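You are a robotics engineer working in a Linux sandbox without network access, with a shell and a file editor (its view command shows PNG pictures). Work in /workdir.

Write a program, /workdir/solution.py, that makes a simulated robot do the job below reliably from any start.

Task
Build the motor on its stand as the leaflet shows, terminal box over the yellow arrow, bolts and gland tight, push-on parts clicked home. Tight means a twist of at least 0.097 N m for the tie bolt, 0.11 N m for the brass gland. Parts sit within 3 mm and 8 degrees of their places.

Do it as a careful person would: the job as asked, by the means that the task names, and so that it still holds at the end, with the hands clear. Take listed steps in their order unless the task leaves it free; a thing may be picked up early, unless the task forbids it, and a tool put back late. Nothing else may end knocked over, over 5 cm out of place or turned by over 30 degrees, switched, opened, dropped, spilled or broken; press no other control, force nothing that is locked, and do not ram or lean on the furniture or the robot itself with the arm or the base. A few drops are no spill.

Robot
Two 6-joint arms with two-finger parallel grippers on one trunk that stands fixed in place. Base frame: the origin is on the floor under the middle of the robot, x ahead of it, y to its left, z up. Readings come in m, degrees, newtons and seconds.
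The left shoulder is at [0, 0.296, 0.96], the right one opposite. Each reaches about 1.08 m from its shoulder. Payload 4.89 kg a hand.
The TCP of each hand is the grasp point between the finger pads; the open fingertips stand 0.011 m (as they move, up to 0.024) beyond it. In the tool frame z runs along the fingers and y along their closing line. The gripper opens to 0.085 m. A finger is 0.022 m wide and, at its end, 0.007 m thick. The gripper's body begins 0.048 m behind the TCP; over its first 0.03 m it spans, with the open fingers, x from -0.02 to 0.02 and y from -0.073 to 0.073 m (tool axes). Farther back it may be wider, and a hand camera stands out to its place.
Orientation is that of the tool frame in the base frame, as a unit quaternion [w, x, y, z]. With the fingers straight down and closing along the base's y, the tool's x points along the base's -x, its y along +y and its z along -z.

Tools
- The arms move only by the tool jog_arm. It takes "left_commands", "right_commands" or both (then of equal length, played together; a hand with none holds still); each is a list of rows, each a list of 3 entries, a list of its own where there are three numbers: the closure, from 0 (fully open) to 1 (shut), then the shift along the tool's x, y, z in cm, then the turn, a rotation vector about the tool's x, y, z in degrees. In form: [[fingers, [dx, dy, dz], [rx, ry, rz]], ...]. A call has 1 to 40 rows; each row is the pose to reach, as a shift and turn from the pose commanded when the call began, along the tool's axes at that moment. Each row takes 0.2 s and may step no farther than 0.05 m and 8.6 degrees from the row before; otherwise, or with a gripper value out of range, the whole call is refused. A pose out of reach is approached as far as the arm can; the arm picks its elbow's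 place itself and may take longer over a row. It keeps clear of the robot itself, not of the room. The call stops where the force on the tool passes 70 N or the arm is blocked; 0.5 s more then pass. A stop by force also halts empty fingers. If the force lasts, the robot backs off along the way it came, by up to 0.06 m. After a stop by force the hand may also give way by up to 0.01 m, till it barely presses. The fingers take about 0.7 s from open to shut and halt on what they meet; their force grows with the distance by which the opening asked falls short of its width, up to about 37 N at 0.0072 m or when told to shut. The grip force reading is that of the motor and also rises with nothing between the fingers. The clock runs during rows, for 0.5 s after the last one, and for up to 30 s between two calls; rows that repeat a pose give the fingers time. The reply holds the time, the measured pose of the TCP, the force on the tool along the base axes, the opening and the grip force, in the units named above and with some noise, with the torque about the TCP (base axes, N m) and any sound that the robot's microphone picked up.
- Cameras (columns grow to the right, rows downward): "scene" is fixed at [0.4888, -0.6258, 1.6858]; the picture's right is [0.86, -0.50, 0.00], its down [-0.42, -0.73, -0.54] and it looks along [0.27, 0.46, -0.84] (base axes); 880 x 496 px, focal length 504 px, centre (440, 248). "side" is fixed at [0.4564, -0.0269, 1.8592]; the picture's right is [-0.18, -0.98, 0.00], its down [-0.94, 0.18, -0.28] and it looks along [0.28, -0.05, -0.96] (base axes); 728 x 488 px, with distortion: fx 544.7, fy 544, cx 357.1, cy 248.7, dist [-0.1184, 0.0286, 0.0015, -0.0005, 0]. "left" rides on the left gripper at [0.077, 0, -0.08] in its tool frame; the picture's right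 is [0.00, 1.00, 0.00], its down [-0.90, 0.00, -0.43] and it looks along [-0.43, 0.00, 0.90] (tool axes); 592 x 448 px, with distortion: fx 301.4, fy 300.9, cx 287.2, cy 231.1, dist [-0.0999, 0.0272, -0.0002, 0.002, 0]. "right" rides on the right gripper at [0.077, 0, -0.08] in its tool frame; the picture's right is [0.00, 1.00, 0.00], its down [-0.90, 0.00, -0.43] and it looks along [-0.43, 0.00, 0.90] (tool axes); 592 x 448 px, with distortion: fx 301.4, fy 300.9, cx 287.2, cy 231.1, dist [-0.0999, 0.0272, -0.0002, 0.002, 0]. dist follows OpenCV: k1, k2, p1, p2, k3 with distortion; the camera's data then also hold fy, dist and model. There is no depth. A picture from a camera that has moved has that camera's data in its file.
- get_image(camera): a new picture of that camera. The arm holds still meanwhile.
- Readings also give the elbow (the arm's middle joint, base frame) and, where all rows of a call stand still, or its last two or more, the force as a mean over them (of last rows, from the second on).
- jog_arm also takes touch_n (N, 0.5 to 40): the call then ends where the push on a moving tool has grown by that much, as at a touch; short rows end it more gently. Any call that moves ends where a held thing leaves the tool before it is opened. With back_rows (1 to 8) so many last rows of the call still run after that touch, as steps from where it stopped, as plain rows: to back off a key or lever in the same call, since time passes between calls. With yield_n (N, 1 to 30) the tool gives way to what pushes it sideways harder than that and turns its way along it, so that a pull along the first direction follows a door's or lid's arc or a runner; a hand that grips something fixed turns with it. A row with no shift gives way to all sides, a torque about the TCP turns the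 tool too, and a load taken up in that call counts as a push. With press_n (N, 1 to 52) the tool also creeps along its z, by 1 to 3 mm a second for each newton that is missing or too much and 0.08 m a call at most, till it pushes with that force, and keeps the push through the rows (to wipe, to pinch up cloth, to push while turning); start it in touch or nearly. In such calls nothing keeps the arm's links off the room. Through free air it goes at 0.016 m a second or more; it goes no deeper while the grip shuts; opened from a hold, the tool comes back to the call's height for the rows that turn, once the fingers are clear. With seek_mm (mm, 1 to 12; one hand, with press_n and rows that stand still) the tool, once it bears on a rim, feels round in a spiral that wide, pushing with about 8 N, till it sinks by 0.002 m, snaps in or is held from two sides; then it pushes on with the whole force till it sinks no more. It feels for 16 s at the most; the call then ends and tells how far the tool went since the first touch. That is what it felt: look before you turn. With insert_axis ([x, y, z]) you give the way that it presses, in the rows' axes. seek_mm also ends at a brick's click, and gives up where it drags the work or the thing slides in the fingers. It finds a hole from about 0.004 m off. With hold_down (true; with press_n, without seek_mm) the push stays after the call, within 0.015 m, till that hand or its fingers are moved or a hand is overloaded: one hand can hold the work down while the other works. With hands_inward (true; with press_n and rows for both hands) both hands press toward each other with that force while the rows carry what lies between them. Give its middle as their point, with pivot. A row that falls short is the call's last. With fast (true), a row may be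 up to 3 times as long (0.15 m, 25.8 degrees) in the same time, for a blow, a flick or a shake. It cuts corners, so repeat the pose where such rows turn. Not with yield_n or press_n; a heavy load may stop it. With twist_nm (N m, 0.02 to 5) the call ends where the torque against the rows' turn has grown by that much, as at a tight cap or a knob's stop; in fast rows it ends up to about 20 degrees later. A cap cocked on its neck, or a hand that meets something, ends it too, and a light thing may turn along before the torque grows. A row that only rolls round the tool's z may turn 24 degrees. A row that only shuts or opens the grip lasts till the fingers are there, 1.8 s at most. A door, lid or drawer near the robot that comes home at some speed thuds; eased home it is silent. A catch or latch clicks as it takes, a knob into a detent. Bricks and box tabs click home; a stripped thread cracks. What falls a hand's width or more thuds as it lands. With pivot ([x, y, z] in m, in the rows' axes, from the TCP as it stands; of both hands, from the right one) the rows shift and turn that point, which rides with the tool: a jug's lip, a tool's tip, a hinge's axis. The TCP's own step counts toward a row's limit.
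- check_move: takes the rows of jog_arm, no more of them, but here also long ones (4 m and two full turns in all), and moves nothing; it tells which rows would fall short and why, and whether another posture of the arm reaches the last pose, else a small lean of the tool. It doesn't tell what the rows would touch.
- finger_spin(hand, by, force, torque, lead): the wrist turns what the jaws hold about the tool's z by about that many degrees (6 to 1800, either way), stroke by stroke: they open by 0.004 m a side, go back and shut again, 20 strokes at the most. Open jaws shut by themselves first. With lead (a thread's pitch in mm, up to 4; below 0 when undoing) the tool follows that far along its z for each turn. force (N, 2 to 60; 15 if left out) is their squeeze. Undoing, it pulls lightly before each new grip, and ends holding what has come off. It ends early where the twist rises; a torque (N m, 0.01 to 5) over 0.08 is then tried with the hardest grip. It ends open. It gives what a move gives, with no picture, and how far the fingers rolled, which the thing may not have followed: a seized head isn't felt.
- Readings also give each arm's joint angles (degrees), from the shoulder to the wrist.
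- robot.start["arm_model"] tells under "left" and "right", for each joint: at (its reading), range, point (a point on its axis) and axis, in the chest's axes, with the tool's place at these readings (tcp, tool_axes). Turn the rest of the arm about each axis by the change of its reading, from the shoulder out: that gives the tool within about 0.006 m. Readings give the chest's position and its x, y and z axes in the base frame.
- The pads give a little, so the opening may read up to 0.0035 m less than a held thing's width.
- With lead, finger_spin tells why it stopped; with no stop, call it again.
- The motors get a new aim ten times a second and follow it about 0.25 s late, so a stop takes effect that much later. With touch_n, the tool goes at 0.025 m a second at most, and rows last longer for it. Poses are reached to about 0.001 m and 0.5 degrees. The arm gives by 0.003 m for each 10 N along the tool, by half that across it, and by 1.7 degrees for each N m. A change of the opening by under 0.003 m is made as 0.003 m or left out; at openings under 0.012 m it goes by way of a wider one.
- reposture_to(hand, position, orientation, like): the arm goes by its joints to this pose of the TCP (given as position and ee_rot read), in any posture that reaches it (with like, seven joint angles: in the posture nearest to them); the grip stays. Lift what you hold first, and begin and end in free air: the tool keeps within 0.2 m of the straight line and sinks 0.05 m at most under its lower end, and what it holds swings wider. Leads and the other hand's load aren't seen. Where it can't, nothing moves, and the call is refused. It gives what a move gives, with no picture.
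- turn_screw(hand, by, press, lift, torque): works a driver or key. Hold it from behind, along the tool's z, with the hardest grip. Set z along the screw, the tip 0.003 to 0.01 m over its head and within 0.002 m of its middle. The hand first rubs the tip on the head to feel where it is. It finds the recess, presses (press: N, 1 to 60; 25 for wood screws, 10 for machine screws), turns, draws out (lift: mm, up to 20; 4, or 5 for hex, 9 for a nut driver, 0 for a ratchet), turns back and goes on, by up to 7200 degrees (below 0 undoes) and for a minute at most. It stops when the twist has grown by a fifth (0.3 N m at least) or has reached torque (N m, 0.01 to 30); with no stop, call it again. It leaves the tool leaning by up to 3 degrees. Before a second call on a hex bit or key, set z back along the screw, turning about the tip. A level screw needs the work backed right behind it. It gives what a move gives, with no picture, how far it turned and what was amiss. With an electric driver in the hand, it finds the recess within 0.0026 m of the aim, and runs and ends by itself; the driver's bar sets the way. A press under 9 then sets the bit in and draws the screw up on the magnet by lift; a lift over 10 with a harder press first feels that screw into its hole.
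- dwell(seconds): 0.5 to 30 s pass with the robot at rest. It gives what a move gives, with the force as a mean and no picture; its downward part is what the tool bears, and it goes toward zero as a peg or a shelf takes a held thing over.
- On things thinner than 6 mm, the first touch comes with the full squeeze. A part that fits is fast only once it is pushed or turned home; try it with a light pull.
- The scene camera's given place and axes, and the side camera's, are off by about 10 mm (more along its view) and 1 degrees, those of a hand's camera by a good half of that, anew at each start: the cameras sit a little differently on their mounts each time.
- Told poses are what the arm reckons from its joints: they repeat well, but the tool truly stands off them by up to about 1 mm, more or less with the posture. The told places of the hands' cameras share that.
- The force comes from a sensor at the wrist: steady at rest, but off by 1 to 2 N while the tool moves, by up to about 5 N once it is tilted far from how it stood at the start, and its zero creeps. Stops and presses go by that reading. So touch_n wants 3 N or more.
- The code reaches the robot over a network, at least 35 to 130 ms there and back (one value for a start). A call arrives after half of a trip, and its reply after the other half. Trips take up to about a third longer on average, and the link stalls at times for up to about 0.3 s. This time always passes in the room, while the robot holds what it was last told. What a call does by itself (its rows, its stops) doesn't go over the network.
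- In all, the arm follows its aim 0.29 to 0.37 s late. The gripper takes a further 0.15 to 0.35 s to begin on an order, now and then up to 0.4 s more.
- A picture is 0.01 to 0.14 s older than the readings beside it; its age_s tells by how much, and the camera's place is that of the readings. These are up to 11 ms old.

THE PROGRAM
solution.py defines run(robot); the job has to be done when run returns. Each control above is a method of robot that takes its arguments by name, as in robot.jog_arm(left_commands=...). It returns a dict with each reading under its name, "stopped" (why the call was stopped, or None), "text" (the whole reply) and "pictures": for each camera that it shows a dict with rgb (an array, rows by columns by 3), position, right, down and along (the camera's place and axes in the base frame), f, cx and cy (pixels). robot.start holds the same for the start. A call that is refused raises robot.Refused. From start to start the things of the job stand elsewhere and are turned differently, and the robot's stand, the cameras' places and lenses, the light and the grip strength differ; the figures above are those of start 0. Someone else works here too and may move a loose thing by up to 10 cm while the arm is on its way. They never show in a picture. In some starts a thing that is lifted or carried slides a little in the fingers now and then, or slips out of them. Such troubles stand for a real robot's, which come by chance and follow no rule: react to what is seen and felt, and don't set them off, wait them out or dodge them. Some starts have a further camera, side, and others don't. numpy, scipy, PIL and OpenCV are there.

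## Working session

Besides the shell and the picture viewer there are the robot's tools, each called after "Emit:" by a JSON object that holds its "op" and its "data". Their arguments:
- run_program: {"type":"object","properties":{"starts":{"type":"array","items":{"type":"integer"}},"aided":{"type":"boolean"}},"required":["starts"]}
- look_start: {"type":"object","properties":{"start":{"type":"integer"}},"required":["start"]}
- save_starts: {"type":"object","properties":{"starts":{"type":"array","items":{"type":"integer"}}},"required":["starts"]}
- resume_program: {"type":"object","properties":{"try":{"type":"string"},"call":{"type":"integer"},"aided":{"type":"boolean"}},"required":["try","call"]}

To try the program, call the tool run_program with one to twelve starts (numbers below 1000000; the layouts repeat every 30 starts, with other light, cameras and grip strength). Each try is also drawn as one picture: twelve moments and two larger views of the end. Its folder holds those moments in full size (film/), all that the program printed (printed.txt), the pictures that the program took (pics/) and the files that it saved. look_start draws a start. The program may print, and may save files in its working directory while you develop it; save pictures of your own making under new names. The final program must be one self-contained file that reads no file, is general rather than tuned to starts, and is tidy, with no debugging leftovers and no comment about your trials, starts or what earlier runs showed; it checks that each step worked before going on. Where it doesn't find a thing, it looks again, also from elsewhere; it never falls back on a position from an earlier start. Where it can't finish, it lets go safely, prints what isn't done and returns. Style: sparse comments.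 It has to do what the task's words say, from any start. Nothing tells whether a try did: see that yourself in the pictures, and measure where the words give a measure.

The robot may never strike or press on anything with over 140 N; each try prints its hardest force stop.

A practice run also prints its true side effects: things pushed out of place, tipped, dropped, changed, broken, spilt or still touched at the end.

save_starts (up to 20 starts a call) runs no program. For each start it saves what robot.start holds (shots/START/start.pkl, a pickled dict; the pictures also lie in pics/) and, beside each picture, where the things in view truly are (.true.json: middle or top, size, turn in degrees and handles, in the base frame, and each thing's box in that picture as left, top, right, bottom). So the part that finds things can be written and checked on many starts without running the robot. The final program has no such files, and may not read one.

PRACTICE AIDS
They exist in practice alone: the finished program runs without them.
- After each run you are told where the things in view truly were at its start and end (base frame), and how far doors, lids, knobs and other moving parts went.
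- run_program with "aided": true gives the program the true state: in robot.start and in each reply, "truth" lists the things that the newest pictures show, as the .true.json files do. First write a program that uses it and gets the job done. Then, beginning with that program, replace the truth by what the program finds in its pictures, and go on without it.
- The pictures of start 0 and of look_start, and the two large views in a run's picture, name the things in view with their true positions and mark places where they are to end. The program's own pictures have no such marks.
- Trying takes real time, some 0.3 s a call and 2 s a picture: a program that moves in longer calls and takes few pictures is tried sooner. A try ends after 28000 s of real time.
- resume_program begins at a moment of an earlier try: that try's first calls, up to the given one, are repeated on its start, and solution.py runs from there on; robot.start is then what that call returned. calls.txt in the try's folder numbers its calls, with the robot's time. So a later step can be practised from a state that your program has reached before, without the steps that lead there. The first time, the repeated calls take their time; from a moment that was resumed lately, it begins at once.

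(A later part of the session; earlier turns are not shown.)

```bash
cd /workdir && ls -la . src tmp dev runs && cat src/00_head.py src/10_solids.py
```

```text
.:
total 44
drwxr-xr-x  9 agent agent 4096 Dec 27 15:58 .
drwxr-xr-x 22 root  root  4096 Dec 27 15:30 ..
drwxr-xr-x  2 agent agent 4096 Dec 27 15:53 dev
drwxr-xr-x  2 agent agent 4096 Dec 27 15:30 pics
drwxr-xr-x  5 agent agent 4096 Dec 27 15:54 runs
drwxr-xr-x 32 agent agent 4096 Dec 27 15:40 shots
-rw-r--r--  1 agent agent 6435 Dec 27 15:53 solution.py
drwxr-xr-x  2 agent agent 4096 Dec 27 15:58 src
drwxr-xr-x  3 agent agent 4096 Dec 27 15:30 start0
drwxr-xr-x  3 agent agent 4096 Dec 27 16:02 tmp

dev:
total 28
drwxr-xr-x 2 agent agent 4096 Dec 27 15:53 .
drwxr-xr-x 9 agent agent 4096 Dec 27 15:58 ..
-rw-r--r-- 1 agent agent 2470 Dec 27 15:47 base.py
-rw-r--r-- 1 agent agent  553 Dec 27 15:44 e1.py
-rw-r--r-- 1 agent agent 2033 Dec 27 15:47 e2.py
-rw-r--r-- 1 agent agent 2786 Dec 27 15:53 e3.py
-rw-r--r-- 1 agent agent 1179 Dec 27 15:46 kin.py

runs:
total 20
drwxr-xr-x 5 agent agent 4096 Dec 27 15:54 .
drwxr-xr-x 9 agent agent 4096 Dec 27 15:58 ..
drwxr-xr-x 4 agent agent 4096 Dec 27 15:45 003_start0
drwxr-xr-x 4 agent agent 4096 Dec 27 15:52 004_start20
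drwxr-xr-x 4 agent agent 4096 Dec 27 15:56 005_start13

src:
total 40
drwxr-xr-x 2 agent agent 4096 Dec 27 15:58 .
drwxr-xr-x 9 agent agent 4096 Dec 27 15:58 ..
-rw-r--r-- 1 agent agent 2095 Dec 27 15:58 00_head.py
-rw-r--r-- 1 agent agent 7352 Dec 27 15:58 10_solids.py
-rw-r--r-- 1 agent agent 4860 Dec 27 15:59 20_parts.py
-rw-r--r-- 1 agent agent 9710 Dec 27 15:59 30_vision.py

tmp:
total 20952
drwxr-xr-x 3 agent agent    4096 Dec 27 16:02 .
drwxr-xr-x 9 agent agent    4096 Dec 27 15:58 ..
-rw-r--r-- 1 agent agent 1751038 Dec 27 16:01 a.png
-rw-r--r-- 1 agent agent 2233514 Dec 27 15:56 b.png
-rw-r--r-- 1 agent agent    2594 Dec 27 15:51 cal.py
-rw-r--r-- 1 agent agent    2159 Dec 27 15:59 d1.py
-rw-r--r-- 1 agent agent     932 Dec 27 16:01 d2.py
-rw-r--r-- 1 agent agent    1682 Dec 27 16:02 d3.py
drwxr-xr-x 2 agent agent    4096 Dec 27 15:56 g13
-rw-r--r-- 1 agent agent     569 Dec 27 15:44 geo.py
-rw-r--r-- 1 agent agent     858 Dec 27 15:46 k1.py
-rw-r--r-- 1 agent agent    2997 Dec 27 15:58 lab.py
-rw-r--r-- 1 agent agent     475 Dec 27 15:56 m1.py
-rw-r--r-- 1 agent agent    1963 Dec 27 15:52 meas.py
-rw-r--r-- 1 agent agent    1114 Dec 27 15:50 mont.py
-rw-r--r-- 1 agent agent 3125024 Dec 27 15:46 o0.png
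-rw-r--r-- 1 agent agent 2719289 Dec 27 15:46 o1.png
-rw-r--r-- 1 agent agent    1406 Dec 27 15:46 ortho.py
-rw-r--r-- 1 agent agent 3383950 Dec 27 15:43 sheet0.png
-rw-r--r-- 1 agent agent 3490756 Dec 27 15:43 sheet1.png
-rw-r--r-- 1 agent agent 3501815 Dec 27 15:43 sheet2.png
-rw-r--r-- 1 agent agent 1178282 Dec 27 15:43 sheet3.png
"""Builds the small motor on its stand in the order of the leaflet."""
import itertools

import cv2
import numpy as np
from scipy.optimize import least_squares
from scipy.spatial.transform import Rotation

MM = 0.001
X, Y, Z = np.eye(3)


class Trouble(Exception):
    """A step did not go as planned."""


# ---------------------------------------------------------------- poses

def turn(axis, degrees):
    return cv2.Rodrigues(np.asarray(axis, float) * np.radians(degrees))[0]


def frame(position=(0, 0, 0), rotation=None):
    pose = np.eye(4)
    pose[:3, 3] = position
    if rotation is not None:
        pose[:3, :3] = rotation
    return pose


def inverse(pose):
    return frame(-pose[:3, :3].T @ pose[:3, 3], pose[:3, :3].T)


def carry(pose, points):
    return np.asarray(points) @ pose[:3, :3].T + pose[:3, 3]


def shifted(pose, by):
    return frame(pose[:3, 3] + by, pose[:3, :3])


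def nudged(pose, step, pivot):
    """The pose turned by the rotation vector step[3:] about pivot and moved by step[:3]."""
    rotation = cv2.Rodrigues(np.array(step[3:], float))[0]
    return frame(pivot + step[:3] - rotation @ pivot, rotation) @ pose


def rotvec(rotation):
    return Rotation.from_matrix(rotation).as_rotvec()


def between(a, b, share):
    rotation = cv2.Rodrigues(share * rotvec(b[:3, :3] @ a[:3, :3].T))[0] @ a[:3, :3]
    return frame(a[:3, 3] + share * (b[:3, 3] - a[:3, 3]), rotation)


def apart(a, b):
    """Distance and angle (degrees) between two poses."""
    return norm(a[:3, 3] - b[:3, 3]), np.degrees(norm(rotvec(a[:3, :3].T @ b[:3, :3])))


def norm(v):
    return np.linalg.norm(v, axis=-1)


def unit(v):
    v = np.asarray(v, float)
    return v / np.maximum(norm(v), 1e-12)[..., None]


def angle(a, b):
    return np.degrees(np.arccos(np.clip(unit(a) @ unit(b), -1, 1)))


def heading(v):
    return np.degrees(np.arctan2(v[1], v[0]))


def wrapped(degrees, period=360):
    return (degrees + period / 2) % period - period / 2


def polar(radius, degrees):
    return radius * np.array([np.cos(np.radians(degrees)), np.sin(np.radians(degrees))])


# ---------------------------------------------------------------- solids (given in mm)

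SKIN = 0.4 * MM


def segment(a, b):
    """Points and tangents along a straight edge, each standing for about 2 mm of it."""
    a, b = np.array(a, float), np.array(b, float)
    count = max(1, round(norm(b - a) / 2))
    points = a + (np.arange(count)[:, None] + 0.5) / count * (b - a)
    return np.hstack([points * MM, np.tile(unit(b - a), (count, 1))])


def outline(corners, z):
    return np.vstack([segment((*a, z), (*b, z)) for a, b in zip(corners, np.roll(corners, -1, 0))])


def circle(radius, z, at=(0, 0)):
    a = np.linspace(0, 2 * np.pi, max(12, round(np.pi * radius)), endpoint=False)
    c, s = np.cos(a), np.sin(a)
    return np.c_[(at[0] + radius * c) * MM, (at[1] + radius * s) * MM, 0 * a + z * MM, -s, c, 0 * a]


def rectangle(x0, x1, y0, y1):
    return np.array([(x0, y0), (x1, y0), (x1, y1), (x0, y1)], float)


def hexagon(flats, at=(0, 0)):
    return np.array([polar(flats / np.sqrt(3), 60 * k) for k in range(6)]) + at


def turned(corners, degrees):
    return np.asarray(corners, float) @ turn(Z, degrees)[:2, :2].T


def slab(start, step, low, high):
    step = np.where(np.abs(step) < 1e-9, 1e-9, step)
    a, b = (low - start) / step, (high - start) / step
    return np.maximum(np.minimum(a, b), 0), np.minimum(np.maximum(a, b), 1)


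def corner_distance(side, end):
    return np.hypot(np.maximum(side, 0), np.maximum(end, 0)) + np.minimum(np.maximum(side, end), 0)


class Round:
    """A cylinder or tube along z. Of its edges, 't' is the top, 'b' the bottom, 'i' the bore, 's' the sides."""

    def __init__(self, radius, z0, z1, bore=0, at=(0, 0), edges='tbis', paint=None):
        self.radius, self.z0, self.z1, self.bore = radius * MM, z0 * MM, z1 * MM, bore * MM
        self.at, self.paint = np.array(at) * MM, paint
        rims = (('t', radius, z1), ('b', radius, z0), ('i', bore, z1))
        self.lines = [circle(r, z, at) for key, r, z in rims if key in edges and r]
        self.side = segment((0, 0, z0), (0, 0, z1)) if 's' in edges else None

    def contours(self, eye):
        towards = eye[:2] - self.at
        if self.side is None or norm(towards) < 1.05 * self.radius:
            return []
        half = np.degrees(np.arccos(self.radius / norm(towards)))
        return [self.side + np.r_[self.at + polar(self.radius, heading(towards) + sign * half), 0, 0, 0, 0]
                for sign in (-1, 1)]

    def distance(self, points):
        rho = np.hypot(points[..., 0] - self.at[0], points[..., 1] - self.at[1])
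        side = np.maximum(rho - self.radius, self.bore - rho) if self.bore else rho - self.radius
        return corner_distance(side, np.maximum(self.z0 - points[..., 2], points[..., 2] - self.z1))

    def hides(self, eye, points):
        step, start = points - eye, eye[:2] - self.at
        a = step[:, 0] ** 2 + step[:, 1] ** 2 + 1e-12
        middle = -(step[:, :2] @ start) / a

        def half(radius):
            return np.sqrt(np.maximum(middle ** 2 - (start @ start - radius ** 2) / a, 0))

        enter, leave = slab(eye[2], step[:, 2], self.z0 + SKIN, self.z1 - SKIN)
        outer = half(self.radius - SKIN)
        enter, leave = np.maximum(enter, middle - outer), np.minimum(leave, middle + outer)
        if not self.bore:
            return enter < leave
        inner = half(self.bore + SKIN)
        return (enter < leave) & ((enter < middle - inner) | (leave > middle + inner))

    def surface(self, spacing):
        """Points with outward normals."""
        rows = []
        heights = np.linspace(self.z0, self.z1, int((self.z1 - self.z0) / spacing) + 2)
        radii = np.linspace(self.bore, self.radius, int((self.radius - self.bore) / spacing) + 2)
        rings = [(self.radius, z, 1, 0) for z in heights]
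        rings += [(r, z, 0, up) for r in (radii[1:] + radii[:-1]) / 2 for z, up in ((self.z0, -1), (self.z1, 1))]
        for r, z, out, up in rings:
            a = np.linspace(0, 2 * np.pi, max(6, int(2 * np.pi * r / spacing)), endpoint=False)
            c, s = np.cos(a), np.sin(a)
            rows.append(np.c_[self.at[0] + r * c, self.at[1] + r * s, 0 * a + z, out * c, out * s, 0 * a + up])
        return np.vstack(rows)


class Prism:
    """A convex outline (anticlockwise) raised along z; edges as for Round."""

    def __init__(self, corners, z0, z1, edges='tbs', paint=None):
        corners = np.array(corners, float)
        self.corners, self.z0, self.z1, self.paint = corners * MM, z0 * MM, z1 * MM, paint
        along = unit(np.roll(corners, -1, 0) - corners)
        self.normals = np.c_[along[:, 1], -along[:, 0]]
        self.offsets = (self.normals * self.corners).sum(1)
        self.lines = [outline(corners, z) for key, z in (('t', z1), ('b', z0)) if key in edges]
        if 's' in edges:
            self.lines += [segment((*c, z0), (*c, z1)) for c in corners]

    def contours(self, eye):
        return []

    def distance(self, points):
        side = (points[..., :2] @ self.normals.T - self.offsets).max(-1)
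        return corner_distance(side, np.maximum(self.z0 - points[..., 2], points[..., 2] - self.z1))

    def hides(self, eye, points):
        step = points - eye
        enter, leave = slab(eye[2], step[:, 2], self.z0 + SKIN, self.z1 - SKIN)
        a, b = slab(self.normals @ eye[:2], step[:, :2] @ self.normals.T, -10.0, self.offsets - SKIN)
        return np.maximum(enter, a.max(1)) < np.minimum(leave, b.min(1))

    def surface(self, spacing):
        rows = []
        heights = np.linspace(self.z0, self.z1, int((self.z1 - self.z0) / spacing) + 2)
        for a, b, normal in zip(self.corners, np.roll(self.corners, -1, 0), self.normals):
            for share in np.linspace(0, 1, int(norm(b - a) / spacing) + 1, endpoint=False):
                rows += [(*(a + share * (b - a)), z, *normal, 0) for z in heights]
        low, high = self.corners.min(0), self.corners.max(0)
        grid = [np.linspace(a, b, int((b - a) / spacing) + 3)[1:-1] for a, b in zip(low, high)]
        for point in itertools.product(*grid):
            if (self.normals @ point < self.offsets).all():
                rows += [(*point, self.z0, 0, 0, -1), (*point, self.z1, 0, 0, 1)]
        return np.array(rows)


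class Shape:
    """Solids and further visible lines of one rigid thing."""

    def __init__(self, solids, lines=(), spacing=4 * MM):
        self.solids = solids
        self.lines = [line for solid in solids for line in solid.lines] + list(lines)
        skins = [solid.surface(spacing) for solid in solids]
        paints = np.concatenate([[solid.paint] * len(skin) for solid, skin in zip(solids, skins)])
        skin = np.vstack(skins)
        outside = self.distance(skin[:, :3] + 0.5 * MM * skin[:, 3:]) > -0.1 * MM
        self.points, self.normals, self.paints = skin[outside, :3], skin[outside, 3:], paints[outside]
        self.middle = (self.points.min(0) + self.points.max(0)) / 2
        self.reach = norm(self.points - self.middle).max()

    def distance(self, points):
        return np.min([solid.distance(points) for solid in self.solids], 0)

    def hides(self, eye, points):
        return np.any([solid.hides(eye, points) for solid in self.solids], 0)

    def edges(self, eye):
        return self.lines + [line for solid in self.solids for line in solid.contours(eye)]
```

```bash
cd /workdir && cat src/20_parts.py src/30_vision.py
```

```text
# ---------------------------------------------------------------- the parts, each upright with its foot at z = 0

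QUARTERS = (0, 90, 180, 270)
EARS = [polar(50, 45 + a) for a in QUARTERS]
BOX, BOSS, CUP = (0, -80), (40, -80), (-74, 0)
RACK = [(91, 33 - 48 * k) for k in range(4)]
PEGS = {'bearing': (-94, 112), 'second bearing': (-94, 52), 'washer': (-94, -8), 'seal': (-94, -63), 'collar': (35, 30)}
HOLDER = (75, 105)


def stator_shape():
    fins = [a + b for a in QUARTERS for b in (-28, -17, -5.6, 5.6, 17, 28)]
    comb = [(41, -21), (47.5, -25.5), (53.5, -6), (53.5, 6), (47.5, 25.5), (41, 21)]
    rim = np.vstack([circle(43, 80), circle(39.6, 80)])
    rim = rim[np.abs(wrapped(np.degrees(np.arctan2(rim[:, 1], rim[:, 0])) - 45, 90)) > 6]
    lines = [rim]
    lines += [np.vstack([segment((*polar(44, a), 77), (*polar(53.5, a), 77)) for a in fins])]
    lines += [circle(32.5, 76), outline(rectangle(-16.5, 16.5, -11.5, 11.5) + BOX, 48)]
    solids = [Round(43, 0, 80, 39.6, edges='', paint='blue'), Round(39.6, 10, 66, 23, edges=''),
              Round(33, 66, 76, 26, edges='', paint='orange'),
              Prism(rectangle(-22, 22, -18, 18) + BOX, 0, 42, paint='blue'),
              Prism(rectangle(-19, 19, -15, 15) + BOX, 42, 48, edges='t', paint='blue'),
              Round(11.5, 0, 48, 7.5, BOSS, paint='blue'), Round(17.5, 2, 33, 15.5, CUP, paint='dark')]
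    solids += [Prism(turned(comb, a), 3, 77, edges='', paint='blue') for a in QUARTERS]
    return Shape(solids, lines)


def shield_shape():
    ear = [(38, -14), (58, -6), (58, 6), (38, 14)]
    edge = [(43, -13), (58, -6), (58, 6), (43, 13)] + [polar(45, a) for a in (30, 45, 60)]
    solids = [Round(45, 0, 11, edges='', paint='blue'), Round(21, 11, 26, 6.5, edges='tis', paint='blue')]
    solids += [Prism(turned(ear, 45 + a), 0, 11, edges='', paint='blue') for a in QUARTERS]
    lines = [outline(np.vstack([turned(edge, 45 + a) for a in QUARTERS]), 11)]
    return Shape(solids, lines + [circle(4, 11, at) for at in EARS])


def fan_shape():
    return Shape([Round(40, 0, 2, edges='t', paint='white'), Round(12, 2, 28, 5.5, edges='tis', paint='white'),
                  Round(40, 2, 13, edges='')])


def ring_shape(radius, height, bore, paint, lines=()):
    return Shape([Round(radius, 0, height, bore, paint=paint)], lines, 2.5 * MM)


SHAPES = {
    'stand': Shape(
        [Prism(rectangle(-74.5, 74.5, -74.5, 74.5), 0, 10, edges='t'), Round(58, 10, 35, 25, edges='tis')]
        + [Round(3.2, 35, 42, at=(x, 0), edges='s') for x in (-50, 50)]
        + [Round(5, 10, 14, at=(x, y), edges='t') for x in (-65, 65) for y in (-65, 65)],
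        [outline(np.array([(0, -74), (12, -60.5), (-12, -60.5)]), 10)], 8 * MM),
    'tray': Shape(
        [Prism(rectangle(-125, 120, -150, 145), 0, 10, edges='t'), Round(20, 10, 55, 6, HOLDER),
         Prism(rectangle(79, 103, -127, 49), 10, 50)]
        + [Round(6, 10, 22, at=at, edges='') for at in PEGS.values()],
        [circle(3.5, 50, at) for at in RACK], 8 * MM),
    'flange': Shape(
        [Round(60, 0, 8, edges='t', paint='blue'), Round(21, 8, 20, 16.5, edges='tis', paint='blue'),
         Round(39.5, 8, 12, 36.5, edges='ti', paint='blue')]
        + [Round(5.5, 8, 16, 3, at, edges='ts', paint='blue') for at in EARS],
        [circle(4, 8, polar(50, a)) for a in QUARTERS] + [circle(8, 12)]),
    'bearing': ring_shape(16, 10, 5.5, 'steel', [circle(13.5, 10), circle(8, 10)]),
    'stator': stator_shape(),
    'rotor': Shape([Round(4, 0, 20, edges='bs'), Round(5, 20, 42, edges='s'), Round(22, 42, 96),
                    Round(6, 96, 108, edges='s'), Round(5, 108, 175, edges='ts')]),
    'washer': ring_shape(15, 4, 6, 'dark'),
    'shield': shield_shape(),
    'bolt': Shape([Round(2.7, 0, 85, edges='bs'), Prism(hexagon(13), 85, 99)], (), 3 * MM),
    'capacitor': Shape([Round(15, 0, 30, edges='tbs', paint='white'), Round(15, 30, 42, edges='s', paint='dark'),
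                        Round(15, 42, 50, paint='white'), Prism(rectangle(-6, 6, -2.5, 2.5), 50, 56, edges='')]),
    'block': Shape([Prism(rectangle(-16, 16, -11, 11), 0, 33, paint='orange')],
                   [circle(2.5, 34, (x, y)) for x in (-10, 0, 10) for y in (-5, 5)], 3 * MM),
    'gland': Shape([Round(7, 0, 9, edges='bs', paint='brass'), Prism(hexagon(20), 9, 21, paint='brass'),
                    Round(9, 21, 27, edges='s', paint='brass'), Round(6, 27, 31, edges='t', paint='brass')], (), 2.5 * MM),
    'lid': Shape([Prism(rectangle(-22, 22, -18, 18), 0, 22, paint='dark')], (), 3 * MM),
    'seal': ring_shape(11, 8, 6, 'green'),
    'fan': fan_shape(),
    'collar': ring_shape(10, 8, 6, 'red'),
    'cowl': Shape([Round(62, 0, 64, edges='tbs', paint='blue'), Round(56, 64, 70, edges='t', paint='blue'),
                   Round(17, 70, 86, edges='ts', paint='blue')], [circle(r, 70) for r in (31, 34, 48)], 6 * MM),
}


# ---------------------------------------------------------------- the hand

MOUNT = frame((0.077, 0, -0.0805), turn(Y, -25.45) @ np.c_[Y, -X, Z])
SIDEWAYS = frame(rotation=np.c_[Y, Z, X])


def tip_depth(opening):
    """How far the fingertips stand beyond the TCP."""
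    return (np.sqrt(57.15 ** 2 - (opening / MM / 2 - 4.9) ** 2) - 43.04 + 10.5) * MM


def hand_shape(opening, cache={}):
    """Outlines in the tool's (y, z), raised along its x: its pose is tool @ SIDEWAYS."""
    width = round(opening / MM, 1)
    if width not in cache:
        y, z = width / 2, tip_depth(opening) / MM
        finger = [(rectangle(y, y + 7, z - 37, z), 11), (rectangle(y + 7, y + 12.5, z - 37, z - 6.5), 8),
                  ([(y + 1, z - 37), (6, -72), (20, -76), (y + 14, z - 37)], 19),
                  ([(y + 10, z - 37), (y / 4 + 46, 1.3 * z - 104), (y / 4 + 60, 1.3 * z - 102), (y + 30, z - 43)], 15)]
        solids = []
        for corners, half in finger:
            corners = np.array(corners, float)
            solids += [Prism(corners, -half, half, edges=''), Prism(corners[::-1] * (-1, 1), -half, half, edges='')]
        solids += [Prism([(-42, -100), (42, -100), (42, -78), (22, -48), (-22, -48), (-42, -78)], -20, 20, edges=''),
                   Prism(rectangle(-34, 34, -190, -99), -38, 38, edges=''),
                   Prism(rectangle(-16, 16, -122, -82), -58, -30, edges=''),
                   Prism(rectangle(-17, 17, -118, -80), 62, 101, edges='')]
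        cache[width] = Shape(solids, (), 6 * MM)
    return cache[width]


# ---------------------------------------------------------------- pictures

class View:
    """One picture. A hand's camera is placed by its tool's pose and the hand's present calibration."""

    def __init__(self, picture, hand=None, opening=None):
        self.rgb, self.hand, self.opening = picture['rgb'], hand, opening
        self.focal = np.array([picture['f'], picture.get('fy', picture['f'])])
        self.centre = np.array([picture['cx'], picture['cy']])
        self.dist = np.array(picture.get('dist', np.zeros(5)), float)
        axes = Rotation.from_matrix(np.c_[picture['right'], picture['down'], picture['along']]).as_matrix()
        self.told = frame(picture['position'], axes)
        self.tool = self.told @ inverse(MOUNT)
        smooth = cv2.GaussianBlur(np.sqrt(self.rgb.astype(np.float32) + 6) * 20, (0, 0), 0.6)
        gx, gy = (cv2.Scharr(smooth, -1, *d, scale=1 / 32) for d in ((1, 0), (0, 1)))
        self.tensor = np.dstack([(gx * gx).mean(2), (gx * gy).mean(2), (gy * gy).mean(2)])

    @property
    def pose(self):
        return self.told @ self.hand.eye if self.hand else self.told

    def project(self, points):
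        local = carry(inverse(self.pose), points)
        depth = np.maximum(local[..., 2], 1e-3)
        x, y = np.clip(local[..., 0] / depth, -3, 3), np.clip(local[..., 1] / depth, -3, 3)
        k1, k2, p1, p2, _ = self.dist
        r2 = x * x + y * y
        scale = 1 + r2 * (k1 + k2 * r2)
        bent = x * scale + 2 * p1 * x * y + p2 * (r2 + 2 * x * x), y * scale + p1 * (r2 + 2 * y * y) + 2 * p2 * x * y
        return np.stack(bent, -1) * self.focal + self.centre

    def directions(self, pixels):
        """Rays in the camera's own axes, with z = 1."""
        seen = ((np.asarray(pixels, float) - self.centre) / self.focal).reshape(-1, 1, 2)
        flat = cv2.undistortPoints(seen, np.eye(3), self.dist).reshape(-1, 2)
        return np.c_[flat, np.ones(len(flat))]

    def on_level(self, pixels, z):
        rays, eye = self.directions(pixels) @ self.pose[:3, :3].T, self.pose[:3, 3]
        return eye + rays * ((z - eye[2]) / np.minimum(rays[:, 2], -1e-3))[:, None]

    def inside(self, pixels, margin=3):
        size = np.array(self.rgb.shape[1::-1])
        return ((pixels > margin) & (pixels < size - 1 - margin)).all(-1)

    def sees(self, points, others=()):
        """Which points are in the picture, hidden neither by the fingers nor by others: (shape, pose) each."""
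        eye = self.pose[:3, 3]
        seen = self.inside(self.project(points))
        if self.hand:
            back = inverse(self.tool @ SIDEWAYS)
            for solid in hand_shape(self.opening).solids[:8]:
                seen &= ~solid.hides(carry(back, eye), carry(back, points))
        for shape, pose in others:
            way, offset = points - eye, carry(pose, shape.middle) - eye
            share = np.clip(way @ offset / (way * way).sum(1), 0, 1)
            near = seen & (norm(way * share[:, None] - offset) < shape.reach)
            if near.any():
                back = inverse(pose)
                seen[near] = ~shape.hides(carry(back, eye), carry(back, points[near]))
        return seen

    def sample(self, image, pixels):
        flat = pixels.astype(np.float32).reshape(-1, 2)
        padded = np.pad(flat, ((0, -len(flat) % 1024 + 1024), (0, 0))).reshape(-1, 1024, 2)
        values = cv2.remap(image, padded, None, cv2.INTER_LINEAR)
        return values.reshape(-1, *image.shape[2:])[:len(flat)].reshape(*pixels.shape[:-1], *image.shape[2:])

    def edge_strength(self, pixels, normals):
        """Contrast across a line, less the contrast along it."""
        xx, xy, yy = np.moveaxis(self.sample(self.tensor, pixels), -1, 0)
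        across = xx * normals[..., 0] ** 2 + 2 * xy * normals[..., 0] * normals[..., 1] + yy * normals[..., 1] ** 2
        along = xx + yy - across
        return np.maximum(np.sqrt(np.maximum(across, 0)) - 0.7 * np.sqrt(np.maximum(along, 0)), 0)


def edge_marks(shape, pose, view, others=()):
    """Visible edge points: place, pixel, normal in the picture, pixels per metre along that normal, weight."""
    eye = carry(inverse(pose), view.pose[:3, 3])
    marks = np.vstack(shape.edges(eye))
    marks = marks[~shape.hides(eye, marks[:, :3])]
    marks = marks[view.sees(carry(pose, marks[:, :3]), others)]
    points = carry(pose, marks[:, :3])
    pixels = view.project(points)
    slopes = np.stack([view.project(points + 1e-4 * axis) - pixels for axis in (X, Y, Z)], -1) / 1e-4
    along = np.einsum('nij,nj->ni', slopes, marks[:, 3:] @ pose[:3, :3].T)
    normals = unit(along[:, ::-1] * (1, -1))
    return points, pixels, normals, np.einsum('nij,ni->nj', slopes, normals), np.minimum(norm(along) * MM, 2)


def fit(shape, pose, views, spread, others=(), search=True, riding=None):
    """Lays a shape's edges on the pictures. spread: how far the pose may be off in x, y, z (mm) and about them
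    (degrees). With riding, a tool's pose, the thing moves with the hand. Returns the pose and the share of edges met."""
    spread = np.maximum(np.array(spread, float) * np.repeat([MM, np.pi / 180], 3), 1e-7)
    random, moved, met = np.random.default_rng(0), np.zeros(6), 0.0
    for scale in ((1, 0.4, 0.15) if search else ()) + (0, 0, 0):
        pivot = carry(pose, shape.middle)
        marks = [edge_marks(shape, pose, view, others) for view in views]
        points, _, _, slopes, weights = (np.concatenate(column) for column in zip(*marks))
        if weights.sum() < 8:
            return pose, 0.0
        rows = np.c_[slopes, np.cross(points - pivot, slopes)]
        span = int(np.clip(np.percentile(norm(rows * spread), 90) * scale * 1.5 + 3, 3, 45))
        offsets = np.arange(-span, span + 0.1, 0.5)
        strength = np.vstack([view.edge_strength(pixels[:, None] + offsets[:, None] * normals[:, None], normals[:, None])
                              for view, (_, pixels, normals, _, _) in zip(views, marks)])
        if scale:
            step = best_step(rows, strength, weights, spread * scale, random)
        else:
            step, met = settle_step(rows, strength, weights, offsets, spread, moved)
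        pose, moved = nudged(pose, step, pivot), moved + step
    return pose, met


def best_step(rows, strength, weights, spread, random):
    keep = slice(None, None, len(rows) // 400 + 1)
    rows, strength, weights = rows[keep], strength[keep], weights[keep]
    merit, size = strength / (strength + 6), strength.shape[1]
    blurs = {}

    def scores(steps, blur):
        if blur not in blurs:
            blurs[blur] = cv2.GaussianBlur(merit, (8 * blur + 1, 1), blur).ravel()
        index = np.clip((2 * steps @ rows.T + size / 2).astype(int), 0, size - 1)
        return blurs[blur][index + size * np.arange(len(rows))] @ weights

    steps = np.vstack([np.zeros(6), random.uniform(-1, 1, (900, 6)) * spread])
    for width, blur in ((0.15, 1 + size // 30), (0.07, 1 + size // 60), (0.03, 1)):
        best = steps[np.argsort(-scores(steps, blur))[:12]]
        steps = np.vstack([best, np.repeat(best, 35, 0) + random.normal(size=(420, 6)) * width * spread])
    return steps[np.argmax(scores(steps, 1))]


def edge_peaks(strength, offsets):
    """Offset and height of the best edge near each mark."""
    inner = strength[:, 1:-1]
    peaks = (inner >= strength[:, :-2]) & (inner > strength[:, 2:])
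    index = np.argmax(peaks * np.sqrt(inner) * np.exp(-offsets[1:-1] ** 2 / 6), 1)
    every = np.arange(len(index))
    a, b, c = (strength[every, index + k] for k in range(3))
    found = peaks[every, index]
    return (offsets[index + 1] + 0.25 * (a - c) / np.minimum(a - 2 * b + c, -1e-6)) * found, b * found


def settle_step(rows, strength, weights, offsets, spread, moved):
    errors, height = edge_peaks(strength, offsets)
    step = np.zeros(6)
    for _ in range(4):
        trust = weights * height / (height + 6) / (1 + ((errors - rows @ step) / 0.7) ** 2) * 0.2
        step = np.linalg.solve((rows.T * trust) @ rows + np.diag(spread ** -2), (rows.T * trust) @ errors - moved / spread ** 2)
    return step, np.average((np.abs(errors - rows @ step) < 1.2) & (height > 2.5), weights=weights)
```

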